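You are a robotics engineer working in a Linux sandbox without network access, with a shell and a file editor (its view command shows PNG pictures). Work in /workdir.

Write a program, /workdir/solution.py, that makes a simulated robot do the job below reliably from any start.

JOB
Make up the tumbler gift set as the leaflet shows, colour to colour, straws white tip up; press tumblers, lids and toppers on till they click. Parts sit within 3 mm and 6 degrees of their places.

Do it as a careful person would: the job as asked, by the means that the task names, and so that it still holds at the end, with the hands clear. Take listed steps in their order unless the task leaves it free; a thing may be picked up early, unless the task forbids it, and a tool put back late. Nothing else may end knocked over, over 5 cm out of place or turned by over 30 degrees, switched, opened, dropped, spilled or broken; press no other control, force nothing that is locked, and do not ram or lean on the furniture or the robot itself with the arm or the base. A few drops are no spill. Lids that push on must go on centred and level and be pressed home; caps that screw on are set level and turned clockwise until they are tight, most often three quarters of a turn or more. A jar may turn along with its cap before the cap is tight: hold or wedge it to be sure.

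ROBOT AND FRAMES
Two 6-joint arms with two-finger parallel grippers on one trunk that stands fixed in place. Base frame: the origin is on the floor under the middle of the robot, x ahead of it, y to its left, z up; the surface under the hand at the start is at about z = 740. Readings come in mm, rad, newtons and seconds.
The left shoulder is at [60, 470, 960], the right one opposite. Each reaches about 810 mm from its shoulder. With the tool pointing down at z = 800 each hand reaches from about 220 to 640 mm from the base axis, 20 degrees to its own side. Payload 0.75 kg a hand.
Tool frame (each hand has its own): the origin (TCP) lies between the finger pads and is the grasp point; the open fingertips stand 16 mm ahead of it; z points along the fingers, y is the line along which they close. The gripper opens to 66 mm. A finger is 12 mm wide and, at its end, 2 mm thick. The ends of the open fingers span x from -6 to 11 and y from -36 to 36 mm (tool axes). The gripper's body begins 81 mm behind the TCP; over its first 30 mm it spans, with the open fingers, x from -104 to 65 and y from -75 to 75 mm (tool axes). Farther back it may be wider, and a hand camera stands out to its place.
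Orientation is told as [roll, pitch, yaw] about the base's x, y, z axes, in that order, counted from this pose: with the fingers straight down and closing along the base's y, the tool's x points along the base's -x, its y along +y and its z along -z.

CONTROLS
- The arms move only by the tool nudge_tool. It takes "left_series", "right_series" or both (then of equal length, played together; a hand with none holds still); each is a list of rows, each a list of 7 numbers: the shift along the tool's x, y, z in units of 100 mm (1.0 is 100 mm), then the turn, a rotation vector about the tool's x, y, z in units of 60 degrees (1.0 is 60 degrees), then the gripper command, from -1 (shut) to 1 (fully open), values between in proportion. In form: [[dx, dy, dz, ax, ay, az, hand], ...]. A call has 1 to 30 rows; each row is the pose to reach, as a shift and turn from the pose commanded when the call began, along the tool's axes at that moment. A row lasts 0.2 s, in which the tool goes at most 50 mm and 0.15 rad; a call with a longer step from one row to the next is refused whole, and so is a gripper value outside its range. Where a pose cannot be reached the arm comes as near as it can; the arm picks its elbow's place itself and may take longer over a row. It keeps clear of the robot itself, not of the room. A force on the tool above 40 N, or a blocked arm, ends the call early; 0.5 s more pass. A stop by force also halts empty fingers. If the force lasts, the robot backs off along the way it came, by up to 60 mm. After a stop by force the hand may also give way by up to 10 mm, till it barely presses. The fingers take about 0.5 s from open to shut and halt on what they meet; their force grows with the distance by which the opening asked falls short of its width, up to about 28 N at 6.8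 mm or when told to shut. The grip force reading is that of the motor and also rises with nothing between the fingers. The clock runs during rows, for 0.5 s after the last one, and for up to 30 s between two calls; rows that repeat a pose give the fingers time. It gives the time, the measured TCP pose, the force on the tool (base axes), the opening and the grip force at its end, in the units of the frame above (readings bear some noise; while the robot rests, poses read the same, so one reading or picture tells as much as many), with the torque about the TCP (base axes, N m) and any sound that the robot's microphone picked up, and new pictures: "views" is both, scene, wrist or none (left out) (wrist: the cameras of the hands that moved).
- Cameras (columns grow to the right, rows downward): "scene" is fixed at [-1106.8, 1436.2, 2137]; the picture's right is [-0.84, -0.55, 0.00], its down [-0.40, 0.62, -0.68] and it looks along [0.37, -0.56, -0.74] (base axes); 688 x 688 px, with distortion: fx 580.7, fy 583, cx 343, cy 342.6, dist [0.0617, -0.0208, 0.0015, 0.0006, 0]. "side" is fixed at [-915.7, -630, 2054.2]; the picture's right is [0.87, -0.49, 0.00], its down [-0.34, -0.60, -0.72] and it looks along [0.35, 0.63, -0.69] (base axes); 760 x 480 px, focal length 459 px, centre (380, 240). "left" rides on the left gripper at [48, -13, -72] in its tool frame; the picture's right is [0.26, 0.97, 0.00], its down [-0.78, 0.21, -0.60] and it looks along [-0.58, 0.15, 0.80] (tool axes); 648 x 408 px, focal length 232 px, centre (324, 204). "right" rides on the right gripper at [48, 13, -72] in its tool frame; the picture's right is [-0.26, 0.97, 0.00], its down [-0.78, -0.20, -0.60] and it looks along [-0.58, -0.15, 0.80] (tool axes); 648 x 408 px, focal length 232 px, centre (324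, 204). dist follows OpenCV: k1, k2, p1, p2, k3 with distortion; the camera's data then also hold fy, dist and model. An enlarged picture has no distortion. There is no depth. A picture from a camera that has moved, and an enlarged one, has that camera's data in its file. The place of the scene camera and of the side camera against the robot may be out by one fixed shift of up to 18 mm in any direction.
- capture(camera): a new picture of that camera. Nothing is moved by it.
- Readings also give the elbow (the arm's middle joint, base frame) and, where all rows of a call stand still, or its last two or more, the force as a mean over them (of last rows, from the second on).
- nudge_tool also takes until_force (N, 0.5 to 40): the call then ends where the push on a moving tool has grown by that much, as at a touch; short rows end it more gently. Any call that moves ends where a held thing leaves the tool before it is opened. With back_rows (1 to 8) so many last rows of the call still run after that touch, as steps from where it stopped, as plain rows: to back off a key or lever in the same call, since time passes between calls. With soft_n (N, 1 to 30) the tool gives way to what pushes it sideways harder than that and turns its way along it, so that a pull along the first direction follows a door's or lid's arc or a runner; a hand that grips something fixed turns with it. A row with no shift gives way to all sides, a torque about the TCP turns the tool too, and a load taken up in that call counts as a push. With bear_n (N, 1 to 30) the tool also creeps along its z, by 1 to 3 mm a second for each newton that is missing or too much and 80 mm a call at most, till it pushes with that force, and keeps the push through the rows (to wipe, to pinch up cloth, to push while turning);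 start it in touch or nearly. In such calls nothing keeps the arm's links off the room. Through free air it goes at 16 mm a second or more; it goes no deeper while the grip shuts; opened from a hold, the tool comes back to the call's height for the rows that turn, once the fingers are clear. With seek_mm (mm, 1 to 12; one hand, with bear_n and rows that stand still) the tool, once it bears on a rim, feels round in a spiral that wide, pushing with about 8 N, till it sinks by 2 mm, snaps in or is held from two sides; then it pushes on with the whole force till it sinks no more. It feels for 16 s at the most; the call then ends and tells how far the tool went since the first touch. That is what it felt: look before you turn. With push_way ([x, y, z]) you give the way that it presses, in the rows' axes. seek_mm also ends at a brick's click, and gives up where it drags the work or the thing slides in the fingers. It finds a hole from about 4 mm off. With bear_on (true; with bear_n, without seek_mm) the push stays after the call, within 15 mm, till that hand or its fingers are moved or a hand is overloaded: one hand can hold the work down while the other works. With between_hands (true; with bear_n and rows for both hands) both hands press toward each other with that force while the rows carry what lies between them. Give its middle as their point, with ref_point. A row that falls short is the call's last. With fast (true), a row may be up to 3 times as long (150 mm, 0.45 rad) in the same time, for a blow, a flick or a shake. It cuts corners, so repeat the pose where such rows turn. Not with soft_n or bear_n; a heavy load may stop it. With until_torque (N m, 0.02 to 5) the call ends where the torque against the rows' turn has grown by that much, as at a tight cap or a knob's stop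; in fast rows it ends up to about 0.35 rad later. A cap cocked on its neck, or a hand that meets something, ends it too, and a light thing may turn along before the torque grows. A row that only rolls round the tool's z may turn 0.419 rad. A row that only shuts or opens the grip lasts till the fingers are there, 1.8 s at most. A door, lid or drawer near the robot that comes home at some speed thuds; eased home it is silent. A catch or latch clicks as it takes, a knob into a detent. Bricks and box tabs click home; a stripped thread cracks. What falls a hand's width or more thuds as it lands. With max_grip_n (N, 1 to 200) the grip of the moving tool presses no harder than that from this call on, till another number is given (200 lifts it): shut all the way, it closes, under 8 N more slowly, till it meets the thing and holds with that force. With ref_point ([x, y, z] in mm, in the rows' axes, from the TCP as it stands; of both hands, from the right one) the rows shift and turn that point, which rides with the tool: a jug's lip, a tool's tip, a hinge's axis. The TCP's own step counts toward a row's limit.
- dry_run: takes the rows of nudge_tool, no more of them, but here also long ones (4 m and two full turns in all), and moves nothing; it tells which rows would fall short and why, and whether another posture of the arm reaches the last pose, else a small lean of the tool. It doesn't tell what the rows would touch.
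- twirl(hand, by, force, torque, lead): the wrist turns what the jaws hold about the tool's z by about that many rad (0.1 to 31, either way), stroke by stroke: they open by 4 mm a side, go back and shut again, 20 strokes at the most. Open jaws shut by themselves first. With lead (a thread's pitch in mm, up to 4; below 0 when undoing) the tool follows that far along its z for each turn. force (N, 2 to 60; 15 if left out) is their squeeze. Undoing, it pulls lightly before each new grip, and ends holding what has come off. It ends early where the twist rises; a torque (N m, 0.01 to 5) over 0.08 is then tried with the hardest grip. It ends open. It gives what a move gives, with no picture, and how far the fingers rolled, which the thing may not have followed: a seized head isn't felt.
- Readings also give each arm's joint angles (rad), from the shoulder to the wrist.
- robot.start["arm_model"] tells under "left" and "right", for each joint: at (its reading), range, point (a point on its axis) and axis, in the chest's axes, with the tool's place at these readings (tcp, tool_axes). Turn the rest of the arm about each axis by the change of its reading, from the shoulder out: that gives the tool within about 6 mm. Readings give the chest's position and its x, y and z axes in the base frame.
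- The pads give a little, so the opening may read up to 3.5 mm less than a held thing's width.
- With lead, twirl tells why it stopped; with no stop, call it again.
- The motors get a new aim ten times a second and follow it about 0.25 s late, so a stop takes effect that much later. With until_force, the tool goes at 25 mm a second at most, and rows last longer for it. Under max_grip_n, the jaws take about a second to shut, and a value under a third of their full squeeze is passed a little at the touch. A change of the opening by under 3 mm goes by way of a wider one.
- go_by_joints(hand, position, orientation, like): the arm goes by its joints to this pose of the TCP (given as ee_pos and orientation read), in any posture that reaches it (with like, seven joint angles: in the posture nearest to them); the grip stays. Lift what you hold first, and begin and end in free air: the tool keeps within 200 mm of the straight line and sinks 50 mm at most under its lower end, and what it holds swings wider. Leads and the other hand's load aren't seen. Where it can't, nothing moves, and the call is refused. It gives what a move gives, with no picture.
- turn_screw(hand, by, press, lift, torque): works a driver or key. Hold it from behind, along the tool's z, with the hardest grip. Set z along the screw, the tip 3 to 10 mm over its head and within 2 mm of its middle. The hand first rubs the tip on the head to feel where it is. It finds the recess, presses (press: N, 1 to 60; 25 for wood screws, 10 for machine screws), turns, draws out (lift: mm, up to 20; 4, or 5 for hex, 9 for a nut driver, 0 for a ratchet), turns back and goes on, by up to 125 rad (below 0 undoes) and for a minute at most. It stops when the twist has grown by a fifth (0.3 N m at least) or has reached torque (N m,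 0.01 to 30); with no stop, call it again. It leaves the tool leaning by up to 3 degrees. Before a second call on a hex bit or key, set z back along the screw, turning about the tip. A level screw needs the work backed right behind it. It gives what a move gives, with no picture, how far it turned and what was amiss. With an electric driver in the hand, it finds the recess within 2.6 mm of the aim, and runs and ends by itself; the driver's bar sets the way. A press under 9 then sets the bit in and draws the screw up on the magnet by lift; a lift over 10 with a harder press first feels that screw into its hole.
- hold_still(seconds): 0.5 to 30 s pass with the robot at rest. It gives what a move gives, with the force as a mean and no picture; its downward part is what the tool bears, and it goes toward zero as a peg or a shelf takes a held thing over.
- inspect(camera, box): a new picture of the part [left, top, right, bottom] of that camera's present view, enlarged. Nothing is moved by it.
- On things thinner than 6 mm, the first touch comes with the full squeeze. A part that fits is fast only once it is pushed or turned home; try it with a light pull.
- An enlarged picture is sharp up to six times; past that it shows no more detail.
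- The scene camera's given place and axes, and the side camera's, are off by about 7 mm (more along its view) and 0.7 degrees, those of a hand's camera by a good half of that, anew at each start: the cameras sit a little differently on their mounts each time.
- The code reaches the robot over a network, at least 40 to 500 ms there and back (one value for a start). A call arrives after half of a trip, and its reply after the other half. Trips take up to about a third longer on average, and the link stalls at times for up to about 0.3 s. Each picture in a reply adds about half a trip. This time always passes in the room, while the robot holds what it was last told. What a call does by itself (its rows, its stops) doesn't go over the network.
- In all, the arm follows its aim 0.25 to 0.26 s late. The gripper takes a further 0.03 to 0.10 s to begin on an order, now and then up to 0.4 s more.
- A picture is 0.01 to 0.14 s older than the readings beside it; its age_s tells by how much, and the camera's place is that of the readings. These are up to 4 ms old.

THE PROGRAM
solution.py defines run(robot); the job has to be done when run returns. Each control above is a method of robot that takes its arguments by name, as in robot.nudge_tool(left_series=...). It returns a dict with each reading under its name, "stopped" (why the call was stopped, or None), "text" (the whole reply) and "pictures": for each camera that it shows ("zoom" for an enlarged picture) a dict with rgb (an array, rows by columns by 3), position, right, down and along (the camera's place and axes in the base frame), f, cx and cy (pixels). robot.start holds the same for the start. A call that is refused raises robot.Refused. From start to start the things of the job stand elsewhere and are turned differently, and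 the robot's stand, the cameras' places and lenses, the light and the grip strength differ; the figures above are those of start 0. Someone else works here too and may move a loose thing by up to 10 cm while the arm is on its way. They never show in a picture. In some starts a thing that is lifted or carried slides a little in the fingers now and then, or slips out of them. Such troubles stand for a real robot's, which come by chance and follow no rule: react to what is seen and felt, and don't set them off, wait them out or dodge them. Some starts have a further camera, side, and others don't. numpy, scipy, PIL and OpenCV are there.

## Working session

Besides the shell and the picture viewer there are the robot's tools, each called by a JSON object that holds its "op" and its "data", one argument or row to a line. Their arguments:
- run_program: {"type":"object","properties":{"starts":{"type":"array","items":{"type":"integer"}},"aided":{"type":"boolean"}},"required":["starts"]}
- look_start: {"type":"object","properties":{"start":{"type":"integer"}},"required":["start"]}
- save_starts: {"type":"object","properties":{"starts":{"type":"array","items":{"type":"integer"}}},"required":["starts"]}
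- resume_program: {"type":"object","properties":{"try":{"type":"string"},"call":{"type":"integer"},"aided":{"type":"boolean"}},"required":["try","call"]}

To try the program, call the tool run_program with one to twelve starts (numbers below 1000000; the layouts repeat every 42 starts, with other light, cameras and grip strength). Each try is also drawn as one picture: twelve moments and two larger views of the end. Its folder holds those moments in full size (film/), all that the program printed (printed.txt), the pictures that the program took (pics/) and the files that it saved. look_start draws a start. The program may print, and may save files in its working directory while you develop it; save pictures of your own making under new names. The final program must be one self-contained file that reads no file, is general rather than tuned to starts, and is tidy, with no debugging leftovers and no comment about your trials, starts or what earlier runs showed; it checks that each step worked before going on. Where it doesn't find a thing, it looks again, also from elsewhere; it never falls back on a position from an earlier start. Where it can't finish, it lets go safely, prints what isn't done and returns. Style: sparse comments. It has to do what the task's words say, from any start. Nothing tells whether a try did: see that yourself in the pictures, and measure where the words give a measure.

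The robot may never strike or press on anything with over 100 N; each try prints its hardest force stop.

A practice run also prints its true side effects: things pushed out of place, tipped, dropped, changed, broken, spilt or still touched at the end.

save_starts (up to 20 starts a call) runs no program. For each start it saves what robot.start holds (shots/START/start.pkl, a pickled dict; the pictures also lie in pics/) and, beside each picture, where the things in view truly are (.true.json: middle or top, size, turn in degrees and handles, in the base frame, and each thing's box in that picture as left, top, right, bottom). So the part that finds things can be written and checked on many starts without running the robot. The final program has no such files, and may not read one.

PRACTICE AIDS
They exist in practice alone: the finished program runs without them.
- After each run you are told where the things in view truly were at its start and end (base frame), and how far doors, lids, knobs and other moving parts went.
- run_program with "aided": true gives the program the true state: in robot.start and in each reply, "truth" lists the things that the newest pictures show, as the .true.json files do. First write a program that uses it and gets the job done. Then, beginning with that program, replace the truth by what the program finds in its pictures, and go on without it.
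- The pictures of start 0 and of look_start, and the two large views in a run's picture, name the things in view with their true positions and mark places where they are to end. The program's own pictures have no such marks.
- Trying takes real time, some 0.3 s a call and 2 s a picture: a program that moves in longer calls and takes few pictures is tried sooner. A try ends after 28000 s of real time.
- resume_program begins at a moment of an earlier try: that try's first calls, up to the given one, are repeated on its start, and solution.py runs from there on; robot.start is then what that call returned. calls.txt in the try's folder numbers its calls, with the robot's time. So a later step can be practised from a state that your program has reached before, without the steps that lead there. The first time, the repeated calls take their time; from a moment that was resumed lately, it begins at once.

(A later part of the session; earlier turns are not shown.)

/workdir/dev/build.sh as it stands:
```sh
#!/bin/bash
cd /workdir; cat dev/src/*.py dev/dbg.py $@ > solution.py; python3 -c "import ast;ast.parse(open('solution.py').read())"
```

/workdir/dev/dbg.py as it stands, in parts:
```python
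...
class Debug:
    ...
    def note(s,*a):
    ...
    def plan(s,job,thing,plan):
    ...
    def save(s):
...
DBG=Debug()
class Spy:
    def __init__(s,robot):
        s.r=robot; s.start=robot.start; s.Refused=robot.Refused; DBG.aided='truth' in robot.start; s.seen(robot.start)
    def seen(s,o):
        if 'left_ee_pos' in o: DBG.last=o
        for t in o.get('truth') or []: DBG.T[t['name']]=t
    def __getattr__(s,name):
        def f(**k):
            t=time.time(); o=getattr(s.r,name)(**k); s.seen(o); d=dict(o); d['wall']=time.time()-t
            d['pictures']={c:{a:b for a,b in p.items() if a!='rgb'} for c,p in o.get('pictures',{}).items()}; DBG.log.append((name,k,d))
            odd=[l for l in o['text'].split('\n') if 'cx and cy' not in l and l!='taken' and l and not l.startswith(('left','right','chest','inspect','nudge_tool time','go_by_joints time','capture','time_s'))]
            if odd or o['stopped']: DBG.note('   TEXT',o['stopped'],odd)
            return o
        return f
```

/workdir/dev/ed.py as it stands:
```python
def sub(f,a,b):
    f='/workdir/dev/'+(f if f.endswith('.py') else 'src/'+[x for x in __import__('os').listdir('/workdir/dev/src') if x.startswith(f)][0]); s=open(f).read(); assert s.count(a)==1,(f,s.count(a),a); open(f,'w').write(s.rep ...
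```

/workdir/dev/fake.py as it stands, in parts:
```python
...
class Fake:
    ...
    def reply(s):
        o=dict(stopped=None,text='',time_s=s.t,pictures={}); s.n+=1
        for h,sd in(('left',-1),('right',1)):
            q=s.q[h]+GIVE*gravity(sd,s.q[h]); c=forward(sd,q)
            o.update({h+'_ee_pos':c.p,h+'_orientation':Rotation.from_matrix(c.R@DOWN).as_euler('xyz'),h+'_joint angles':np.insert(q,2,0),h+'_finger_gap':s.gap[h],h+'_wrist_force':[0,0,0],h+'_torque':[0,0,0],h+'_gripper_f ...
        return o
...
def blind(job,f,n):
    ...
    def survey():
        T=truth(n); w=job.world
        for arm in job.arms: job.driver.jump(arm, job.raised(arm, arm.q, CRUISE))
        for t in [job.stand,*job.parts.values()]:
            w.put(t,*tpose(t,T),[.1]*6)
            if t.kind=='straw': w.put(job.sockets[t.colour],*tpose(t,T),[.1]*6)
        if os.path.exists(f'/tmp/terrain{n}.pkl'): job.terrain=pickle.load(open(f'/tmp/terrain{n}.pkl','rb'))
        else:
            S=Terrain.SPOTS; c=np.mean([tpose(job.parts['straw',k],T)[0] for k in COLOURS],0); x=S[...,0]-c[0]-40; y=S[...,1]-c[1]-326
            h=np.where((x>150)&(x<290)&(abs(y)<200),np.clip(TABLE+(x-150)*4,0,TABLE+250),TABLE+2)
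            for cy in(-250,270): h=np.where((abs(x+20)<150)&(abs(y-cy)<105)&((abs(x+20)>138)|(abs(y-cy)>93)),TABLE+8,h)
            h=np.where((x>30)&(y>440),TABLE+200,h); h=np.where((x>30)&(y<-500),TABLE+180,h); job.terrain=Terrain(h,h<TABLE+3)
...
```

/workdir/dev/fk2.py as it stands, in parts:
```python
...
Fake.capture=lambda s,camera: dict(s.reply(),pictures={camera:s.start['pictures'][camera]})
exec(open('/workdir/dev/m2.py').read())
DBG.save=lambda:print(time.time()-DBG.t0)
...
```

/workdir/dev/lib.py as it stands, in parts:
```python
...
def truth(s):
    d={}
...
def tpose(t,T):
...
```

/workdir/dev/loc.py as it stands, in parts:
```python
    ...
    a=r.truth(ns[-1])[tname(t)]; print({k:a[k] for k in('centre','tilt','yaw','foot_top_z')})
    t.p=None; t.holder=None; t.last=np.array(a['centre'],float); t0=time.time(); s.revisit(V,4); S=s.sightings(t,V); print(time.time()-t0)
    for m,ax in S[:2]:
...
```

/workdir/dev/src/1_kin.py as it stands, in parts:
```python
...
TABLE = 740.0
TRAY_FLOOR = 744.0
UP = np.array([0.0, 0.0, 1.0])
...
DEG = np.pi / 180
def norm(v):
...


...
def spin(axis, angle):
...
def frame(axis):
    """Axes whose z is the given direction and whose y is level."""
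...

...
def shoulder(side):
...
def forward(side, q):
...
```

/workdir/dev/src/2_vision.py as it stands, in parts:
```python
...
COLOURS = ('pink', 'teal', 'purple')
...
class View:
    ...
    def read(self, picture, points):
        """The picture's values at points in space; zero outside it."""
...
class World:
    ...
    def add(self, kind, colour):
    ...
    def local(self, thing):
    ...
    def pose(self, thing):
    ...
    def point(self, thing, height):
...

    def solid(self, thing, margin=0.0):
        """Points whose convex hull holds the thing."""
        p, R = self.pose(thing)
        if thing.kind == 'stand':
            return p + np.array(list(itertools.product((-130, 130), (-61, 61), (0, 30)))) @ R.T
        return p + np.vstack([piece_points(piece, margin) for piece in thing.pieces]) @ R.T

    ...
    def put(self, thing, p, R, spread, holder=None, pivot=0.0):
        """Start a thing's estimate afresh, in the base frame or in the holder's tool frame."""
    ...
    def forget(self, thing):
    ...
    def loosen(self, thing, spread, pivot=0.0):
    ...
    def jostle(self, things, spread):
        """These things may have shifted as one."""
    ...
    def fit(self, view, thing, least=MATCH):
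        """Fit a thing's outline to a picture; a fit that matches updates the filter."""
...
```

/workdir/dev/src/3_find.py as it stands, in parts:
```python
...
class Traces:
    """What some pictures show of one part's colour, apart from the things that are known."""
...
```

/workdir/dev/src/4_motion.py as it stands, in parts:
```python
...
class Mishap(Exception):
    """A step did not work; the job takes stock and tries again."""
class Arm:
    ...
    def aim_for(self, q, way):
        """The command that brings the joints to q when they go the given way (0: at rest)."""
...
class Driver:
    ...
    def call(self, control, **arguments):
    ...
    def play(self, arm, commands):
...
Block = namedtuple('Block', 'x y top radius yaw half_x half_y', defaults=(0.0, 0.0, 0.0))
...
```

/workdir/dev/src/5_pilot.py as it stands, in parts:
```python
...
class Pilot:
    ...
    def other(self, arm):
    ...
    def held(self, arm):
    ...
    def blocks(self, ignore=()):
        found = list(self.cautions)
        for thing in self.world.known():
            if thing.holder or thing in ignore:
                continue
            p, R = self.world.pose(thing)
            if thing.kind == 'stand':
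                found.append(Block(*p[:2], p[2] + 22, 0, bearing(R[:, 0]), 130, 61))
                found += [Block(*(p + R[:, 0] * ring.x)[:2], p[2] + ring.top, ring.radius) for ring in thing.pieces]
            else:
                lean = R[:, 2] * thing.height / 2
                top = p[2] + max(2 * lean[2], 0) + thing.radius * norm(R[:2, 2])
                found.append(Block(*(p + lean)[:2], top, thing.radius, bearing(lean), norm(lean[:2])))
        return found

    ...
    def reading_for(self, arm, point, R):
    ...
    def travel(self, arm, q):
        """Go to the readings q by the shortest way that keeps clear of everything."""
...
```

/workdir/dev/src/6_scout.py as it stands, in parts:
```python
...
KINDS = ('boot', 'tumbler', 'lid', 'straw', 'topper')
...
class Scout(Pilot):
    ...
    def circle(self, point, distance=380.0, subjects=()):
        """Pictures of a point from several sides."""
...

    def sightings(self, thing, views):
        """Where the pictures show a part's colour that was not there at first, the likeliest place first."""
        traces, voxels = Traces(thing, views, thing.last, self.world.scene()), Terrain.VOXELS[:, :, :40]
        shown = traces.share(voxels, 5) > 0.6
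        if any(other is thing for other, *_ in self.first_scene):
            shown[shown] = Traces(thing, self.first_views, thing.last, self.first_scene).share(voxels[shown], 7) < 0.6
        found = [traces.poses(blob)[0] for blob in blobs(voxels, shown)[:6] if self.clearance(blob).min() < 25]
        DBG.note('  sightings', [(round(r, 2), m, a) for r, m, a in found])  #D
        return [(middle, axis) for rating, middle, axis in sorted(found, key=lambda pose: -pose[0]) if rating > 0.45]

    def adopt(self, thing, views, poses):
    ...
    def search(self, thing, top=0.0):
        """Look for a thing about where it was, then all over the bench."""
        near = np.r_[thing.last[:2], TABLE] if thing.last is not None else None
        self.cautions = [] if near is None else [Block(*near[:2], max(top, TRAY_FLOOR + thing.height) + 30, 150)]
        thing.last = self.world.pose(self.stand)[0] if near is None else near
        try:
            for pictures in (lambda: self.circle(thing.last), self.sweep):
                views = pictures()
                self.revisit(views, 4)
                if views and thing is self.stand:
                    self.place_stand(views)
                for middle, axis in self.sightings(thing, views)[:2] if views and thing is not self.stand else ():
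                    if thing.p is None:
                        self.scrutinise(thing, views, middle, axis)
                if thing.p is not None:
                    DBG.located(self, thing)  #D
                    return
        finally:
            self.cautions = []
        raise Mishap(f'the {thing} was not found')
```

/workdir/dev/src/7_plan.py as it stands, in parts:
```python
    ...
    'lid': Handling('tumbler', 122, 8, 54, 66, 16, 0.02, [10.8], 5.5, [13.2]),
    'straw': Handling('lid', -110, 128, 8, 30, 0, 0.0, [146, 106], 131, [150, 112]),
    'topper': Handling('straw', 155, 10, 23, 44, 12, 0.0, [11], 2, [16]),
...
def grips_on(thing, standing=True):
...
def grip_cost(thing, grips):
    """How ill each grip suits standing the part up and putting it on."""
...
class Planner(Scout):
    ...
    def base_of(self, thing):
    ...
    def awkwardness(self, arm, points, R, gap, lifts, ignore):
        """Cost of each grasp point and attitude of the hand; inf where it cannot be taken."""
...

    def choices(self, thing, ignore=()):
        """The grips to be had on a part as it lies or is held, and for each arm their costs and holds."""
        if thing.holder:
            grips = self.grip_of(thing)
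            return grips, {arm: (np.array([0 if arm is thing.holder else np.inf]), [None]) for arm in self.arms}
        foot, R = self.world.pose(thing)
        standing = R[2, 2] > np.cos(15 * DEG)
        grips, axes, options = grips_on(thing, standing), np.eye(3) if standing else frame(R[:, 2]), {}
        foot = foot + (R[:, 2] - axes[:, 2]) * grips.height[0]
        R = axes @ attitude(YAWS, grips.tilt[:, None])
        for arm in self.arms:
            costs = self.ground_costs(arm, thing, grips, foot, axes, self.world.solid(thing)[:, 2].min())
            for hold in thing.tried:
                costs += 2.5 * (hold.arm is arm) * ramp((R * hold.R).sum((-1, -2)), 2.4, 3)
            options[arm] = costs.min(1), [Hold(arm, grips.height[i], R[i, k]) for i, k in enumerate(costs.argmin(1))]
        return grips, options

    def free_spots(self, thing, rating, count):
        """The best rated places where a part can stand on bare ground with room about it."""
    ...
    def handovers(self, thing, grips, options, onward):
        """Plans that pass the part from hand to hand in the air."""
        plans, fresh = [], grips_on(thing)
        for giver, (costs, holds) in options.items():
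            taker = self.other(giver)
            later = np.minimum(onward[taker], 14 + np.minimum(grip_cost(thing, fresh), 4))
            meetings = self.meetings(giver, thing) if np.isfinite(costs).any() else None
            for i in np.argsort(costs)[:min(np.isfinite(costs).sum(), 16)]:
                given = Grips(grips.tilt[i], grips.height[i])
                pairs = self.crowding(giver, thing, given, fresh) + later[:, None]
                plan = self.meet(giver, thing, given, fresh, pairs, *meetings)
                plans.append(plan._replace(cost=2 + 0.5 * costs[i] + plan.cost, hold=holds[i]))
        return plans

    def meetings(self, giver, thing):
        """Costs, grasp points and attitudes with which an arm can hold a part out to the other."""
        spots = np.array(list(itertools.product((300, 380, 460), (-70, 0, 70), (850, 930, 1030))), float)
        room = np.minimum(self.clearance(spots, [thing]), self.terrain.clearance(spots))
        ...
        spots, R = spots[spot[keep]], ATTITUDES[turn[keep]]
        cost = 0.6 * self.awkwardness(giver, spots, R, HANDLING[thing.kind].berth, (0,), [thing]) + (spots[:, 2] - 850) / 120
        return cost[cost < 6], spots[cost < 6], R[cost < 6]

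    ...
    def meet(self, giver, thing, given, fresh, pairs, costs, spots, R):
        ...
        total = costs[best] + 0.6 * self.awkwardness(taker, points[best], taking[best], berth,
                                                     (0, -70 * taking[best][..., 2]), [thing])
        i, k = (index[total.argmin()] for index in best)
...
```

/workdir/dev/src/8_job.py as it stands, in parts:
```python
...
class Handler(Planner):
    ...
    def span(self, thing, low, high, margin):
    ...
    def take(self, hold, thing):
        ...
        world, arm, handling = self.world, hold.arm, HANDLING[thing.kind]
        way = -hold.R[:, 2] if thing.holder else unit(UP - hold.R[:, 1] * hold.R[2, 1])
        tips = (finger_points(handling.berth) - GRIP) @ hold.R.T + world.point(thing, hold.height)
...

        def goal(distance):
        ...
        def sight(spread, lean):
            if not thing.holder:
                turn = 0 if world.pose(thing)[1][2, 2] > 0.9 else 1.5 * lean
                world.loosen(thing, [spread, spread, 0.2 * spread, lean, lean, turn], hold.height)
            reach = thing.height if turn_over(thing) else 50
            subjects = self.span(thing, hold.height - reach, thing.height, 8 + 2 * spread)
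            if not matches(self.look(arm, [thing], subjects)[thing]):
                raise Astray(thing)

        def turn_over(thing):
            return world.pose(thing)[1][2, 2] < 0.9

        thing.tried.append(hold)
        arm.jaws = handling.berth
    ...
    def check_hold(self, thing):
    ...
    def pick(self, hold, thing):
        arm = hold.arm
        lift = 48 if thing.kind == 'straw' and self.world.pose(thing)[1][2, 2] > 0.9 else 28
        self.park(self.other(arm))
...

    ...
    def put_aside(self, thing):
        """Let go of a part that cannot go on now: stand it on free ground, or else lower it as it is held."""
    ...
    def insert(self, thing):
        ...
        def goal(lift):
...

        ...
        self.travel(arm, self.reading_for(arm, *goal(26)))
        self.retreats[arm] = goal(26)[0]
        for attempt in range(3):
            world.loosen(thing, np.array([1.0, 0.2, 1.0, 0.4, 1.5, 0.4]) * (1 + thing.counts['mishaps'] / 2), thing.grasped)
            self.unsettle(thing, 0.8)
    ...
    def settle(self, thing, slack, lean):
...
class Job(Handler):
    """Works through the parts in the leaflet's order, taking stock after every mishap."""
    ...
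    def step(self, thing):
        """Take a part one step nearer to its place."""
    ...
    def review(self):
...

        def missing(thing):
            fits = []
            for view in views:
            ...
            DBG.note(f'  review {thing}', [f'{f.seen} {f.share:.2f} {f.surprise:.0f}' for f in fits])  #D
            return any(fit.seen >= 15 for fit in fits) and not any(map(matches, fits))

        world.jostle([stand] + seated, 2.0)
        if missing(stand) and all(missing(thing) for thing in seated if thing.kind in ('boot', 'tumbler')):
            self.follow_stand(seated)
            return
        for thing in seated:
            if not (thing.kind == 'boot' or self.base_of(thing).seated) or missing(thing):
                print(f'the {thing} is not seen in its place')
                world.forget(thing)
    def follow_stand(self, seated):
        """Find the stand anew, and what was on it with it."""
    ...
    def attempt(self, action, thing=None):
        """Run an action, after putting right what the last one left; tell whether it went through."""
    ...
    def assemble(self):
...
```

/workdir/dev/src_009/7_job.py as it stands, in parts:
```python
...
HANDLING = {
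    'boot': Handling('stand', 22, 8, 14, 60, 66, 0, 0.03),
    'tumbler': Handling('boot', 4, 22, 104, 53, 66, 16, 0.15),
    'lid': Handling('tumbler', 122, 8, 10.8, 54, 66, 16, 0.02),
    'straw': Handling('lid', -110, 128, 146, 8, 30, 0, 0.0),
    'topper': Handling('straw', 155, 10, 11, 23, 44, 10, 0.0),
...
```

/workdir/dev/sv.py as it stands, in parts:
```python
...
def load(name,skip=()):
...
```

```bash
cd /workdir; python3 - <<'EOF'
exec(open('/workdir/dev/ed.py').read())
sub('6','''        DBG.note('  sightings', [(round(r, 2), m, a) for r, m, a in found])  #D
        return [(middle, axis) for rating, middle, axis in sorted(found, key=lambda pose: -pose[0]) if rating > 0.45]
''','''        found = [(rating - min(norm((middle - thing.last)[:2]) / 2000, 0.2), middle, axis) for rating, middle, axis in found
                 if min(norm((middle - shoulder(side))[:2]) for side in (-1, 1)) < 740]
        DBG.note('  sightings', *[f'{r:.2f} {m} {a}' for r, m, a in found])  #D
        return [(middle, axis) for rating, middle, axis in sorted(found, key=lambda pose: -pose[0]) if rating > 0.33]
''')
sub('8','''            reach = thing.height if turn_over(thing) else 50
            subjects = self.span(thing, hold.height - reach, thing.height, 8 + 2 * spread)
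''','''            subjects = self.span(thing, (hold.height - 50) * standing, thing.height, 8 + 2 * spread)
''')
sub('8','''        def turn_over(thing):
            return world.pose(thing)[1][2, 2] < 0.9

''','')
sub('8','''                turn = 0 if world.pose(thing)[1][2, 2] > 0.9 else 1.5 * lean
                world.loosen(thing, [spread, spread, 0.2 * spread, lean, lean, turn], hold.height)
''','''                world.loosen(thing, [spread, spread, 0.2 * spread, lean, lean, 1.5 * lean], hold.height)
''')
sub('8','''        way = -hold.R[:, 2] if''','''        standing = world.stands(thing)
        way = -hold.R[:, 2] if''')
sub('8',"thing.kind == 'straw' and self.world.pose(thing)[1][2, 2] > 0.9 else","thing.kind == 'straw' and self.world.stands(thing) else")
sub('7',"standing = R[2, 2] > np.cos(15 * DEG)","standing = self.world.stands(thing)")
sub('7',"def choices(self, thing, ignore=()):","def choices(self, thing):")
sub('2','''    def solid(self, thing''','''    def stands(self, thing):
        return self.pose(thing)[1][2, 2] > np.cos(15 * DEG)

    def solid(self, thing''')
sub('fake.py',"            if t.kind=='straw': w.put(job.sockets","""            if os.environ.get('FALL') and t.kind!='stand':
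                rng=np.random.default_rng(n*100+t.slot.start); p=w.pose(t)[0]; a=spin(2,rng.uniform(0,7))[:,0]
                if t.kind in('boot','lid') or rng.random()<.15 and t.kind!='straw': w.put(t,p+UP*t.height,frame(-UP),[.1]*6)
                else:
                    sp=job.free_spots(t,lambda S:norm(S-[rng.uniform(300,600),rng.uniform(-250,400),740])/30,1)[0] if t.kind=='straw' else p
                    w.put(t,sp+UP*t.radius-a*t.height/2,frame(a),[.1]*6)
            if t.kind=='straw': w.put(job.sockets""")
sub('fake.py',"        for t in [job.stand,*job.parts.values()]:\n","        job.terrain.bare[:]=True\n        for t in [job.stand,*job.parts.values()]:\n")
EOF
for n in 3 12; do (FALL=1 python3 dev/fake.py $n | grep -v -e TEXT -e servo -e gap -e travel -e observe -e 'home?' | sed 's/None//g;s/np.float64//;s/array//' | cut -c1-150 > /tmp/f$n.txt) & done; wait; cat /tmp/f3.txt /tmp/f12.txt
```

```text
== start 3
[2] pink boot: left cost 5.5 tilt -180 yaw -20 h 13 axis z -1.00  [300. -70. 930.]
[8]   held cost 5.5 tilt 180 h 13  [300. -70. 930.] ((19.63988127143481), ([-0.8,  0.5,  0. ]))
[15]   held cost 1.5 tilt 20 h 20   
[24] teal boot: left cost 6.4 tilt -160 yaw -50 h 13 axis z -1.00  [300.  70. 850.]
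[30]   held cost 6.2 tilt -160 h 13  [300.  70. 850.] ((20.599509625751878), ([ 0.9,  0.3, -0.3]))
[38]   held cost 3.0 tilt 40 h 21   
[48] purple boot: right cost 5.8 tilt -150 yaw 40 h 13 axis z -1.00  [300.   0. 850.]
[54]   held cost 5.2 tilt -150 h 13  [300.   0. 850.] ((18.89429598921695), ([ 0.9, -0.4, -0.1]))
the right hand cannot reach there
[61] MISHAP purple boot: the right hand cannot reach there
the right hand cannot reach there
[62] MISHAP purple boot: the right hand cannot reach there
[63]   held cost 1.4 tilt 10 h 19   
[73] pink tumbler: left cost 5.8 tilt 50 yaw -230 h 80 axis z 0.00  
[80]   held cost 4.9 tilt 50 h 80   
[90] teal tumbler: left cost 5.3 tilt 50 yaw 48 h 80 axis z 0.00  
[97]   held cost 5.1 tilt 50 h 80   
[107] purple tumbler: left cost 17.7 tilt -140 yaw 20 h 80 axis z -1.00  [300. -70. 850.]
[114]   held cost 17.3 tilt -140 h 81  [300. -70. 850.] ((109.63988127143482), ([-0.8,  0.4, -0.5]))
[122]   held cost 6.2 tilt 20 h 110 [342.  60. 742.]  
[128] purple tumbler: left cost 0.0 tilt 10 yaw -60 h 109 axis z 1.00  
[134]   held cost 0.0 tilt 10 h 108   
[143] pink lid: right cost 5.0 tilt -160 yaw 20 h 13 axis z -1.00  [300. -70. 850.]
[149]   held cost 3.6 tilt -160 h 13  [300. -70. 850.] ((15.69429598921695), ([ 0.9, -0.4, -0.1]))
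[157]   held cost 0.1 tilt 10 h 16   
[168] teal lid: right cost 5.1 tilt -160 yaw 80 h 13 axis z -1.00  [300. -70. 850.]
[174]   held cost 3.5 tilt -160 h 13  [300. -70. 850.] ((15.69429598921695), ([ 0.9, -0.4, -0.1]))
[182]   held cost 0.0 tilt 10 h 16   
[193] purple lid: right cost 6.0 tilt -140 yaw 70 h 13 axis z -1.00  [300. -70. 850.]
[199]   held cost 3.1 tilt -140 h 13  [300. -70. 850.] ((15.69429598921695), ([ 0.9, -0.3, -0.4]))
[208]   held cost 0.0 tilt 10 h 16   
[219] pink straw: left cost 16.3 tilt 50 yaw -239 h 150 axis z 0.00  
[226]   held cost 2.6 tilt 50 h 150   
the teal straw is out of reach
[235] MISHAP teal straw: the teal straw is out of reach
the teal straw is out of reach
[238] MISHAP teal straw: the teal straw is out of reach
the teal straw is out of reach
[240] MISHAP teal straw: the teal straw is out of reach
the teal straw is out of reach
[242] MISHAP teal straw: the teal straw is out of reach
the teal straw is out of reach
[244] MISHAP teal straw: the teal straw is out of reach
the teal straw is out of reach
[246] MISHAP teal straw: the teal straw is out of reach
the teal straw is out of reach
[248] MISHAP teal straw: the teal straw is out of reach
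[250] purple straw: left cost 18.6 tilt 100 yaw 1 h 112 axis z 0.00  [300.   0. 850.]
[256]   held cost 16.6 tilt 100 h 112  [300.   0. 850.] ((151.6398812714348), ([-0.7,  0.6, -0.4]))
[263]   held cost 25.8 tilt 20 h 152  [300.  70. 930.] ((112.53638998762517), ([-0.4, -0.8, -0.5]))
[271]   held cost 25.3 tilt -70 h 112  [300. -70. 850.] ((150.89429598921694), ([ 0.9, -0.3, -0.4]))
[281]   held cost 34.0 tilt 10 h 151  [300.  70. 930.] ((112.53638998762517), ([-0.4, -0.7, -0.6]))
[290]   held cost 33.3 tilt -70 h 112  [300. -70. 850.] ((150.89429598921694), ([ 0.9, -0.3, -0.4]))
[299]   held cost 42.0 tilt 10 h 151  [300.  70. 930.] ((112.53638998762517), ([-0.4, -0.7, -0.6]))
[308]   held cost 41.3 tilt -70 h 112  [300. -70. 850.] ((150.89429598921694), ([ 0.9, -0.3, -0.4]))
[317]   held cost 50.0 tilt 10 h 151  [300.  70. 930.] ((112.53638998762517), ([-0.4, -0.7, -0.6]))
[326]   held cost 49.3 tilt -70 h 113  [300. -70. 850.] ((150.89429598921694), ([ 0.9, -0.3, -0.4]))
[335]   held cost 58.0 tilt 10 h 151  [300.  70. 930.] ((112.53638998762517), ([-0.4, -0.7, -0.6]))
[344]   held cost 57.3 tilt -70 h 113  [300. -70. 850.] ((150.89429598921694), ([ 0.9, -0.3, -0.4]))
[353]   held cost 66.0 tilt 10 h 151  [300.  70. 930.] ((112.53638998762517), ([-0.4, -0.7, -0.6]))
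[362]   held cost 65.3 tilt -70 h 113  [300. -70. 850.] ((150.89429598921694), ([ 0.9, -0.3, -0.4]))
[371]   held cost 74.0 tilt 10 h 151  [300.  70. 930.] ((112.53638998762517), ([-0.4, -0.7, -0.6]))
[380]   held cost 73.3 tilt -70 h 113  [300. -70. 850.] ((150.89429598921694), ([ 0.9, -0.3, -0.4]))
[389]   held cost 82.0 tilt 10 h 151  [300.  70. 930.] ((112.53638998762517), ([-0.4, -0.7, -0.6]))
[398]   held cost 81.3 tilt -70 h 113  [300. -70. 850.] ((150.89429598921694), ([ 0.9, -0.3, -0.4]))
[407]   held cost 90.0 tilt 10 h 151  [300.  70. 930.] ((112.53638998762517), ([-0.4, -0.7, -0.6]))
[416]   held cost 89.3 tilt -70 h 113  [300. -70. 850.] ((150.89429598921694), ([ 0.9, -0.3, -0.4]))
[425]   held cost 98.0 tilt 10 h 151  [300.  70. 930.] ((112.53638998762517), ([-0.4, -0.7, -0.6]))
[434]   held cost 97.3 tilt -70 h 113  [300. -70. 850.] ((150.89429598921694), ([ 0.9, -0.3, -0.4]))
[443]   held cost 106.0 tilt 10 h 151  [300.  70. 930.] ((112.53638998762517), ([-0.4, -0.7, -0.6]))
[452]   held cost 105.3 tilt -70 h 113  [300. -70. 850.] ((150.89429598921694), ([ 0.9, -0.3, -0.4]))
[461]   held cost 114.0 tilt 10 h 151  [300.  70. 930.] ((112.53638998762517), ([-0.4, -0.7, -0.6]))
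[470]   held cost 113.3 tilt -70 h 113  [300. -70. 850.] ((150.89429598921694), ([ 0.9, -0.3, -0.4]))
[479]   held cost 122.0 tilt 10 h 151  [300.  70. 930.] ((112.53638998762517), ([-0.4, -0.7, -0.6]))
[488]   held cost 121.3 tilt -70 h 113  [300. -70. 850.] ((150.89429598921694), ([ 0.9, -0.3, -0.4]))
[497]   held cost 130.0 tilt 10 h 151  [300.  70. 930.] ((112.53638998762517), ([-0.4, -0.7, -0.6]))
[506]   held cost 129.3 tilt -70 h 113  [300. -70. 850.] ((150.89429598921694), ([ 0.9, -0.3, -0.4]))
[520] pink topper: right cost 15.6 tilt 60 yaw -112 h 16 axis z 0.00  
[526]   held cost 6.6 tilt 60 h 16   
END 3 850 1669 179 ['teal straw', 'purple straw', 'teal topper', 'purple topper']
== start 12
[2] purple boot: left cost 6.2 tilt -180 yaw -30 h 13 axis z -1.00  [300. -70. 930.]
[8]   held cost 6.0 tilt 180 h 13  [300. -70. 930.] ((20.214101615137753), ([-0.8,  0.5, -0.2]))
[15]   held cost 2.1 tilt 30 h 20   
[24] teal boot: left cost 19.8 tilt 170 yaw -220 h 13 axis z -1.00  [300. -70. 930.]
[31]   held cost 18.2 tilt 170 h 13  [300. -70. 930.] ((18.89429598921695), ([-0.7,  0.6,  0.3]))
[39]   held cost 7.5 tilt 10 h 19 [432. -54. 742.]  
[44] teal boot: left cost 1.5 tilt 20 yaw -50 h 20 axis z 1.00  
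[50]   held cost 1.6 tilt 20 h 20   
[58] pink boot: left cost 18.3 tilt 150 yaw -120 h 13 axis z -1.00  [300. -70. 930.]
[64]   held cost 18.0 tilt 150 h 13  [300. -70. 930.] ((18.89429598921695), ([-0.8,  0.5,  0.2]))
[71]   held cost 7.5 tilt 10 h 19 [432. -54. 742.]  
[76] pink boot: left cost 1.5 tilt 20 yaw -50 h 20 axis z 1.00  
[82]   held cost 1.6 tilt 20 h 19   
[90] purple tumbler: left cost 19.0 tilt 60 yaw 23 h 80 axis z 0.00  
[96]   held cost 6.9 tilt 60 h 80   
[105] teal tumbler: left cost 8.9 tilt 50 yaw -180 h 80 axis z 0.00  
[112]   held cost 5.0 tilt 50 h 80   
[122] pink tumbler: left cost 8.4 tilt 60 yaw 13 h 80 axis z 0.00  
[129]   held cost 7.4 tilt 60 h 80   
[140] purple lid: right cost 6.0 tilt 160 yaw 30 h 13 axis z -1.00  [300.  70. 930.]
[147]   held cost 4.2 tilt 160 h 13  [300.  70. 930.] ((16.439881271434814), ([-0.4, -0.8,  0.4]))
[154]   held cost 0.2 tilt 20 h 17   
[165] teal lid: right cost 5.9 tilt -140 yaw -10 h 13 axis z -1.00  [300. -70. 850.]
[171]   held cost 3.2 tilt -140 h 13  [300. -70. 850.] ((15.69429598921695), ([ 1. , -0.2, -0.1]))
[180]   held cost 0.0 tilt 10 h 16   
[191] pink lid: right cost 6.0 tilt 160 yaw 40 h 13 axis z -1.00  [300.  70. 930.]
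[197]   held cost 4.2 tilt 160 h 13  [300.  70. 930.] ((16.439881271434814), ([-0.4, -0.8,  0.4]))
[204]   held cost 0.2 tilt 20 h 17   
[215] purple straw: right cost 4.5 tilt -90 yaw 27 h 112 axis z 0.00  [380. -70. 850.]
[221]   held cost 2.8 tilt -90 h 112  [380. -70. 850.] ((152.21410161513776), ([ 0.6, -0.3, -0.7]))
[228]   held cost 0.3 tilt 30 h 152   
[238] teal straw: left cost 9.3 tilt 60 yaw 69 h 150 axis z 0.00  
[245]   held cost 4.2 tilt 60 h 150   
[254] pink straw: right cost 5.0 tilt 100 yaw 90 h 112 axis z 0.00  [300.  70. 850.]
[260]   held cost 2.8 tilt 100 h 112  [300.  70. 850.] ((151.6398812714348), ([-0.1, -0.8, -0.6]))
[267]   held cost 0.0 tilt 20 h 152   
[276] purple topper: right cost 5.4 tilt -150 yaw -260 h 16 axis z -1.00  [300. -70. 850.]
[282]   held cost 4.1 tilt -150 h 16  [300. -70. 850.] ((17.214101615137753), ([ 1. , -0. , -0.1]))
[290]   held cost 0.8 tilt 30 h 17   
[301] teal topper: left cost 12.7 tilt 50 yaw -198 h 16 axis z 0.00  
[308]   held cost 4.5 tilt 50 h 16   
[318] pink topper: left cost 7.8 tilt 50 yaw -162 h 16 axis z 0.00  
[325]   held cost 4.5 tilt 50 h 16   
END 12 559 1019 109 []
```

```bash
cd /workdir; python3 - <<'EOF'
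exec(open('/workdir/dev/ed.py').read())
sub('7','''        plans, fresh = [], grips_on(thing)
        for giver, (costs, holds) in options.items():
            taker = self.other(giver)
            later = np.minimum(onward[taker], 14 + np.minimum(grip_cost(thing, fresh), 4))
''','''        plans, fresh = [], grips_on(thing)
        again = grip_cost(thing, fresh)
        if thing.kind == 'straw':
            again = np.where(np.isfinite(again), np.inf, 0)
        for giver, (costs, holds) in options.items():
            later = np.minimum(onward[self.other(giver)], 14 + again)
''')
sub('7','''        cost = 0.6 * self.awkwardness(giver, spots, R, HANDLING[thing.kind].berth, (0,), [thing]) + (spots[:, 2] - 850) / 120
''','''        cost = self.awkwardness(giver, spots, R, HANDLING[thing.kind].berth, (0, -80 * R[..., 2]), [thing])
        cost = 0.6 * cost + (spots[:, 2] - 850) / 120
''')
sub('7','(0, -70 * taking[best][..., 2])','(0, -80 * taking[best][..., 2])')
EOF
cat > /tmp/a.py <<'EOF'
import os,sys; os.environ['FALL']='1'; __name__='x'
exec(open('/workdir/dev/fake.py').read())
n=3; f=Fake(n); job=Job(Spy(f)); blind(job,f,n); job.survey(); w=job.world
for k in KINDS[:3]:
    for c in COLOURS: t=job.parts[k,c]; job.settle(t,.1,.1); t.seated=True
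for c in COLOURS:
    t=job.parts['straw',c]; print(w.point(t,82),w.pose(t)[1][:,2]); g,o=job.choices(t)
    for a in job.arms: print(a.name,[(round(x/DEG),int(h),round(c,1)) for x,h,c in zip(g.tilt,g.height,o[a][0]) if np.isfinite(c)])
    t0=time.time()
    try: p=job.plan(t); DBG.plan(job,t,p)
    except Mishap as m: print(m)
    print(time.time()-t0)
EOF
python3 /tmp/a.py | sed 's/np.float64//g'
```

```text
[372.2 119.6 746.1] [-0.5  0.9  0. ]
left [(-100, 150, (3.5)), (-90, 150, (3.3)), (-80, 150, (3.9)), (-50, 150, (12.1)), (50, 150, (13.8)), (80, 150, (7.0)), (90, 150, (6.3))]
right []
[2] pink straw: left cost 16.3 tilt 50 yaw -239 h 150 axis z 0.00 None None
4.556492567062378
[576.4  42.  746.1] [-1.  -0.1  0. ]
left []
right []
the teal straw is out of reach
1.2406549453735352
[275.6 126.  746.1] [1. 0. 0.]
left [(-120, 150, (11.3)), (-110, 150, (11.3)), (-100, 150, (11.4)), (-90, 150, (12.0)), (-80, 150, (23.2)), (120, 150, (13.1)), (130, 150, (13.9)), (-130, 112, (8.5)), (-120, 112, (5.6)), (-110, 112, (5.2)), (-100, 112, (4.7)), (-90, 112, (4.9)), (-80, 112, (5.3)), (-70, 112, (6.5)), (90, 112, (5.2)), (100, 112, (3.9)), (110, 112, (4.9)), (120, 112, (6.1)), (130, 112, (7.2))]
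right []
[2] purple straw: left cost 23.7 tilt -110 yaw -179 h 112 axis z 0.00 None [300. -70. 850.]
5.293282508850098
```

```bash
cd /workdir; python3 - <<'EOF'
exec(open('/workdir/dev/ed.py').read())
sub('7','131, [150, 112])','131, [150, 112, 70, 30])')
sub('8','''        self.retreats[arm] = goal(26)[0]
''','''        self.retreats[arm] = goal(26)[0]
        self.check_hold(thing)
''')
EOF
cat > /tmp/a.py <<'EOF'
import os,sys; __name__='x'
exec(open('/workdir/dev/fake.py').read())
def cap(s,camera,box=None):
    o=s.reply(); o['pictures']={'zoom' if box else camera:s.start['pictures'][camera]}; return o
Fake.capture=Fake.inspect=cap
n=5; f=Fake(n); job=Job(Spy(f)); blind(job,f,n); del job.review; job.survey(); w=job.world; DBG.aided=False
def go(name,fn):
    t0=time.time(); print('##',name,job.attempt(fn,job.held(job.arms[0]) or job.held(job.arms[1])),round(time.time()-t0))
for k in KINDS[:3]:
    for c in COLOURS: t=job.parts[k,c]; job.settle(t,.1,.1); t.seated=True
t=job.parts['straw','pink']; go('pick',lambda:job.step(t)); go('aside',lambda:job.put_aside(t)); print(w.pose(t)[0],w.pose(job.sockets['pink'])[0])
t=job.parts['lid','pink']; t.seated=False; go('reseat',lambda:job.step(t)); go('again',lambda:job.step(t)); print(t.seated)
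t=job.parts['topper','pink']; job.driver.clicked=False; go('pick',lambda:job.pick(Hold(*job.choices(t)[1][job.arms[1]][1][8]),t)); go('aside',lambda:job.put_aside(t))
t=job.parts['lid','teal']; w.forget(t); go('locate',lambda:job.step(t))
go('review',job.review); print([str(t) for t in job.parts.values() if t.seated],job.stand.p)
EOF
python3 /tmp/a.py | grep -v -e TEXT -e servo -e gap -e travel -e observe | cut -c1-200
```

```text
[2] pink straw: left cost 2.2 tilt 40 yaw -60 h 153 axis z 1.00 None None
## pick True 1
## aside True 0
[ 435. -126.  744.] [ 435. -126.  744.]
[12] home? pink lid aside 0.0 high 0.0 lean 0.0 False [0. 0. 9.]
## reseat True 0
[20] home? pink lid aside 0.0 high 0.0 lean 0.0 True [0. 0. 9.]
## again True 0
True
## pick True 1
## aside True 0
[37]   pose 1.00 merit -47 [481. 200. 897.] [0. 0. 1.] ['21 0.14', '21 0.14', '21 0.10']
[37]   pose 1.00 merit -70 [481. 200. 905.] [0. 0. 1.] ['30 0.10', '30 0.10', '28 0.11']
[37] located teal lid NOT None
[46]   sightings 0.38 [ 287.4 -127.4  847.2] [ 0.9 -0.3  0. ] 0.47 [597.4 710.9 770.4] [ 0.9 -0.3  0. ]
[53]   pose 0.22 merit -65 [598.4 713.7 768.7] [ 0.9 -0.4 -0. ] ['17 0.00', '17 0.00', '31 0.00']
[53]   pose 0.22 merit -72 [606.7 712.7 767.8] [-0.9  0.3  0. ] ['26 0.00', '25 0.00', '21 0.00']
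[63]   pose 0.13 merit -132 [ 301.1 -118.3  851.6] [-0.9  0.3  0. ] ['37 0.05', '40 0.12', '26 0.00', '43 0.00']
[63]   pose 0.13 merit -111 [ 292.5 -115.3  852.1] [ 0.9 -0.3  0. ] ['26 0.08', '26 0.00', '41 0.00', '28 0.11']
[104]   sightings 0.74 [512.8 306.6 754.3] [-0.  0. -1.] 0.50 [492.  100.7 773. ] [0.9 0.5 0. ] 0.57 [436.  240.  771.8] [-1.   0.3 -0. ] 0.28 [361.9 765.9 769.5] [-0.8  0.6  0.1]
[111]   pose 0.80 merit -31 [513.9 306.8 751.3] [-0. -0. -1.] ['22 0.00', '9 0.00', '0 0.00']
[111]   pose 0.80 merit -32 [506.6 294.5 764.4] [-0.5  0.8 -0. ] ['22 0.00', '10 0.00', '0 0.00']
[111]   pose 0.80 merit -44 [513.7 305.7 741.9] [0. 0. 1.] ['29 0.00', '15 0.00', '0 0.00']
[111]   pose 0.79 merit -19 [502.9 302.2 764.5] [ 0.5 -0.9 -0. ] ['16 0.06', '5 0.00', '0 0.00']
[111]   pose 0.78 merit -46 [513.2 308.1 766. ] [-0.9  0.4  0. ] ['29 0.00', '17 0.00', '0 0.00']
[111]   pose 0.78 merit -44 [495.7 304.4 764.4] [1.  0.1 0. ] ['28 0.00', '12 0.00', '4 0.00']
[111]   pose 0.77 merit -27 [493.4 297.7 764.7] [0.5 0.9 0. ] ['23 0.00', '3 0.00', '1 0.00']
[111]   pose 0.76 merit -15 [501.5 308.1 764.8] [-0.1 -1.   0. ] ['12 0.00', '3 0.00', '0 0.00']
[117]   pose 0.60 merit -62 [429.4 243.1 769.8] [ 1.  -0.3 -0. ] ['21 0.00', '13 0.00', '28 0.00']
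[117]   pose 0.60 merit -103 [435.7 239.8 772.1] [-1.   0.3 -0. ] ['32 0.00', '28 0.00', '43 0.00']
[117]   pose 0.56 merit -57 [442.1 236.2 764.7] [ 0.2 -1.  -0. ] ['11 0.00', '12 0.00', '34 0.00']
[117]   pose 0.56 merit -70 [444.  228.1 765.1] [-0.1  1.   0. ] ['21 0.00', '25 0.00', '24 0.00']
[117]   pose 0.53 merit -75 [442.8 252.5 748.5] [ 0.1 -0.1  1. ] ['20 0.00', '25 0.00', '30 0.00']
[117]   pose 0.52 merit -51 [442.7 249.3 757.2] [-0.1  0.1 -1. ] ['12 0.00', '16 0.00', '23 0.00']
the teal lid was not found
[117] MISHAP None: the teal lid was not found
## locate False 29
[128]   review stand ['36 0.00 0', '60 0.00 0', '61 0.00 0', '47 0.00 0']
[128]   review pink boot ['2 0.00 0', '4 0.00 0', '4 0.00 0', '2 0.00 0']
[128]   review pink boot ['2 0.00 0', '4 0.00 0', '4 0.00 0', '2 0.00 0']
[128]   review teal boot ['1 0.00 0', '6 0.00 0', '6 0.00 0', '3 0.00 0']
[128]   review purple boot ['4 0.00 0', '5 0.00 0', '4 0.00 0', '4 0.00 0']
[128]   review pink tumbler ['26 0.00 0', '28 0.14 0', '22 0.14 0', '15 0.27 0']
the pink tumbler is not seen in its place
[128]   review teal tumbler ['44 0.20 2', '51 0.12 1', '50 0.08 0', '42 0.14 12']
the teal tumbler is not seen in its place
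[128]   review purple tumbler ['24 0.33 1', '24 0.17 0', '28 0.25 2', '34 0.09 1']
the purple tumbler is not seen in its place
the pink lid is not seen in its place
the purple lid is not seen in its place
## review True 2
['pink boot', 'teal boot', 'purple boot'] [481. 200. 740.]
```

```bash
cd /workdir; python3 - <<'EOF'
exec(open('/workdir/dev/ed.py').read())
sub('5','''        found = list(self.cautions)
''','''        found = self.cautions + [Block(*thing.last[:2], thing.last[2] + thing.height / 2, thing.radius + 5)
                                 for thing in self.world.things if thing.p is None and thing.last is not None]
''')
sub('6','''        near = np.r_[thing.last[:2], TABLE] if thing.last is not None else None
        self.cautions = [] if near is None else [Block(*near[:2], max(top, TRAY_FLOOR + thing.height) + 30, 150)]
        thing.last = self.world.pose(self.stand)[0] if near is None else near
        try:
            for pictures in (lambda: self.circle(thing.last), self.sweep):
''','''        near = self.world.pose(self.stand)[0] if thing.last is None else np.r_[thing.last[:2], TABLE]
        self.cautions = [Block(*near[:2], max(top, TRAY_FLOOR + thing.height) + 30, 150)]
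        try:
            for pictures in (lambda: self.circle(near), self.sweep):
''')
sub('6','self.sightings(thing, views)[:2]','self.sightings(thing, views, near)[:2]')
sub('6','def sightings(self, thing, views):','def sightings(self, thing, views, near):')
sub('6','Traces(thing, views, thing.last,','Traces(thing, views, near,')
sub('6','Traces(thing, self.first_views, thing.last,','Traces(thing, self.first_views, near,')
sub('6','norm((middle - thing.last)[:2])','norm((middle - near)[:2])')
sub('loc.py','s.sightings(t,V)','s.sightings(t,V,t.last)')
sub('8','''        def missing(thing):
''','''        def verdict(thing):
''')
sub('8','''            return any(fit.seen >= 15 for fit in fits) and not any(map(matches, fits))

        world.jostle([stand] + seated, 2.0)
        if missing(stand) and all(missing(thing) for thing in seated if thing.kind in ('boot', 'tumbler')):
            self.follow_stand(seated)
            return
        for thing in seated:
            if not (thing.kind == 'boot' or self.base_of(thing).seated) or missing(thing):
''','''            return 'there' if any(map(matches, fits)) else 'gone' if any(fit.seen >= 15 for fit in fits) else 'hidden'

        world.jostle([stand] + seated, 2.0)
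        verdicts = {thing: verdict(thing) for thing in [stand] + seated}
        if verdicts[stand] == 'gone' and 'there' not in verdicts.values():
            return self.follow_stand(seated)
        for thing in seated:
            if not (thing.kind == 'boot' or self.base_of(thing).seated) or verdicts[thing] == 'gone':
''')
EOF
cat > dev/m2.py <<'EOF'
def drop_test(job,spy,mode,seed):
    rng=np.random.default_rng(seed); done=set(); order=list(rng.permutation(COLOURS)); travel,follow=job.travel,job.driver.follow
    def next_part():
        if len(DBG.log)>640: return None
        for c in order:
            for k in KINDS:
                t=job.parts[k,c]
                if t.seated and k=='topper': return None
                if t.seated: continue
                if t.counts['steps']<20 and t.counts['mishaps']<4: return t
                break
    def let_go(arm):
        job.driver.grip(arm,0,4); job.driver.call('hold_still',seconds=2); raise Mishap('test drop')
    def mytravel(arm,q):
        t=job.held(arm)
        if not t or t.kind in done: return travel(arm,q)
        done.add(t.kind); w=job.world
        if mode=='flip' and t.kind!='straw':
            spot=job.free_spots(t,lambda S:norm(S-[400,-arm.side*rng.uniform(150,300),740])/60,1)[0]; ax=(ATTITUDES@w.local(t)[1][:,2])[:,2]; R=ATTITUDES[(ax<-.35)&(ax>-.75)]
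            pt=spot+UP*(95 if t.kind!='tumbler' else 110); c=job.awkwardness(arm,pt,R,60,(0,),[t])
            if np.isfinite(c.min()):
                travel(arm,job.reading_for(arm,pt,R[c.argmin()])); DBG.note('dropped test flip',pt); job.driver.grip(arm,66,4); let_go(arm)
        def myfollow(a,path,free=True):
            job.driver.follow=follow; k=max(3,int(len(path)*rng.uniform(.2,.95))); spy.open_last=3; DBG.note('dropped test',k,len(path),forward(a.side,path[k-3]).p)
            job.driver.play(a,a.aim_for(path[:k][-30:] if k<=30 else path[:28],0)); let_go(a)
        job.driver.follow=myfollow; travel(arm,q)
    job.travel=mytravel; job.next_part=next_part
def run(robot):
    import traceback
    spy=Spy(robot); job=Job(spy); mode,n=MODES.get(round(robot.start['left_ee_pos'][0]+robot.start['right_ee_pos'][1],1),('',0))
    if mode: drop_test(job,spy,mode,n)
    try:
        job.assemble()
    except Exception: traceback.print_exc(); DBG.note(traceback.format_exc())
    finally:
        print(mode,'not done:',[str(t) for t in job.parts.values() if not t.seated]); DBG.save()
EOF
cat > dev/modes.py <<'EOF'
import sys,pickle
M={}
for a in sys.argv[1:]:
    n,m=a.split(':'); s=pickle.load(open(f'/workdir/shots/{n}/start.pkl','rb')); M[round(float(s['left_ee_pos'][0]+s['right_ee_pos'][1]),1)]=(m,int(n))
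open('/tmp/modes.py','w').write(f'MODES={M!r}\n'); print(M)
EOF
python3 - <<'EOF'
exec(open('/workdir/dev/ed.py').read())
sub('dbg.py',"            t=time.time(); o=getattr","""            if name=='nudge_tool' and s.open_last:
                for row in next(iter(k.values()))[-s.open_last:]: row[6]=1.0
                s.open_last=0
            t=time.time(); o=getattr""")
sub('dbg.py',"class Spy:\n","class Spy:\n    open_last=0\n")
EOF
python3 dev/modes.py 1:drop 7:flip; dev/build.sh /tmp/modes.py dev/m2.py
cat > /tmp/a.py <<'EOF'
import os,sys; __name__='x'
exec(open('/workdir/dev/fake.py').read()); exec(open('/workdir/dev/m2.py').read())
Fake.hold_still=lambda s,seconds:s.reply()
for mode in('drop','flip'):
  n=7; f=Fake(n); spy=Spy(f); job=Job(spy); blind(job,f,n); drop_test(job,spy,mode,n); job.locate=lambda t:job.world.put(t,*tpose(t,truth(n)),[.1]*6)
  g=job.driver.grip
  def grip(a,j,rows=3):
      if rows==4: f.width=0
      g(a,j,rows)
  job.driver.grip=grip; job.assemble(); print([str(t) for t in job.parts.values() if t.seated])
EOF
python3 /tmp/a.py | grep -v -e TEXT -e servo -e gap -e travel -e observe -e held -e home| cut -c1-120
```

```text
{394.7: ('drop', 1), 55.6: ('flip', 7)}
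[2] pink boot: left cost 1.7 tilt 10 yaw -70 h 19 axis z 1.00 None None
[8] dropped test 10 13 [484.7 101.2 833.4]
test drop
[11] MISHAP pink boot: test drop
[12] dropped pink boot [490.1  83.3 801.6]
[13] pink boot: left cost 1.7 tilt 10 yaw -70 h 19 axis z 1.00 None None
[26] pink tumbler: left cost 0.0 tilt 10 yaw -40 h 109 axis z 1.00 None None
[32] dropped test 4 11 [348.1 242.1 907.1]
test drop
[35] MISHAP pink tumbler: test drop
[36] dropped pink tumbler [396.8 194.6 803.7]
[37] pink tumbler: left cost 0.0 tilt 10 yaw -40 h 109 axis z 1.00 None None
[51] pink lid: right cost 5.3 tilt 40 yaw 60 h 17 axis z 1.00 None None
[57] dropped test 12 29 [ 469.3 -379.4  979.6]
test drop
[60] MISHAP pink lid: test drop
[61] dropped pink lid [ 502.  -334.7  952.4]
[62] pink lid: right cost 5.3 tilt 40 yaw 60 h 17 axis z 1.00 None None
[77] pink straw: right cost 5.9 tilt 60 yaw -230 h 153 axis z 1.00 None None
[83] dropped test 36 43 [ 458.2  -25.9 1065.6]
test drop
[86] MISHAP pink straw: test drop
[87] dropped pink straw [ 450.4 -263.7  862.8]
[88] pink straw: right cost 5.9 tilt 60 yaw -230 h 153 axis z 1.00 None None
[102] pink topper: left cost 0.7 tilt 20 yaw -60 h 17 axis z 1.00 None None
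[108] dropped test 5 25 [ 350.5 -117.   825.3]
test drop
[111] MISHAP pink topper: test drop
[112] dropped pink topper [ 345.  -105.7  797. ]
[113] pink topper: left cost 0.7 tilt 20 yaw -60 h 17 axis z 1.00 None None
['pink boot', 'pink tumbler', 'pink lid', 'pink straw', 'pink topper']
[131] pink boot: left cost 1.7 tilt 10 yaw -70 h 19 axis z 1.00 None None
[137] dropped test 4 13 [422.6 207.6 827.6]
test drop
[140] MISHAP pink boot: test drop
[141] dropped pink boot [430.  198.4 802. ]
[142] pink boot: left cost 1.7 tilt 10 yaw -70 h 19 axis z 1.00 None None
[155] pink tumbler: left cost 0.0 tilt 10 yaw -40 h 109 axis z 1.00 None None
[161] dropped test 9 11 [455.4 130.6 936.3]
test drop
[164] MISHAP pink tumbler: test drop
[165] dropped pink tumbler [482.4  95.1 817.3]
[166] pink tumbler: left cost 0.0 tilt 10 yaw -40 h 109 axis z 1.00 None None
[180] pink lid: right cost 5.3 tilt 40 yaw 60 h 17 axis z 1.00 None None
[188] dropped test flip [ 414. -204.  837.]
test drop
[191] MISHAP pink lid: test drop
[192] dropped pink lid [ 419.2 -219.   844.2]
[193] pink lid: right cost 5.3 tilt 40 yaw 60 h 17 axis z 1.00 None None
[209] pink straw: right cost 5.9 tilt 60 yaw -230 h 153 axis z 1.00 None None
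[215] dropped test 35 43 [ 468.3  -49.3 1050.4]
test drop
[218] MISHAP pink straw: test drop
[219] dropped pink straw [ 450.4 -263.7  862.8]
[220] pink straw: right cost 5.9 tilt 60 yaw -230 h 153 axis z 1.00 None None
[234] pink topper: left cost 0.7 tilt 20 yaw -60 h 17 axis z 1.00 None None
[240] dropped test 13 25 [323.7 -38.4 834.8]
test drop
[243] MISHAP pink topper: test drop
[244] dropped pink topper [360.   -4.1 847.5]
[245] pink topper: left cost 0.7 tilt 20 yaw -60 h 17 axis z 1.00 None None
['pink boot', 'pink tumbler', 'pink lid', 'pink straw', 'pink topper']
```

```bash
cd /workdir; python3 - <<'EOF'
exec(open('/workdir/dev/ed.py').read())
sub('m2.py','''            pt=spot+UP*(95 if t.kind!='tumbler' else 110); c=job.awkwardness(arm,pt,R,60,(0,),[t])
            if np.isfinite(c.min()):
''','''            for hh in (95,120,150,190):
              pt=spot+UP*hh; c=job.awkwardness(arm,pt,R,60,(0,),[t])
              if c.min()<14:
''')
EOF
python3 /tmp/a.py | grep -e 'flip' -e clear; dev/build.sh /tmp/modes.py dev/m2.py
```

```text
[139] dropped test flip [402. 234. 892.]
[166] dropped test flip [372. 234. 892.]
[194] dropped test flip [ 408. -204.  837.]
[248] dropped test flip [402. 216. 862.]
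```

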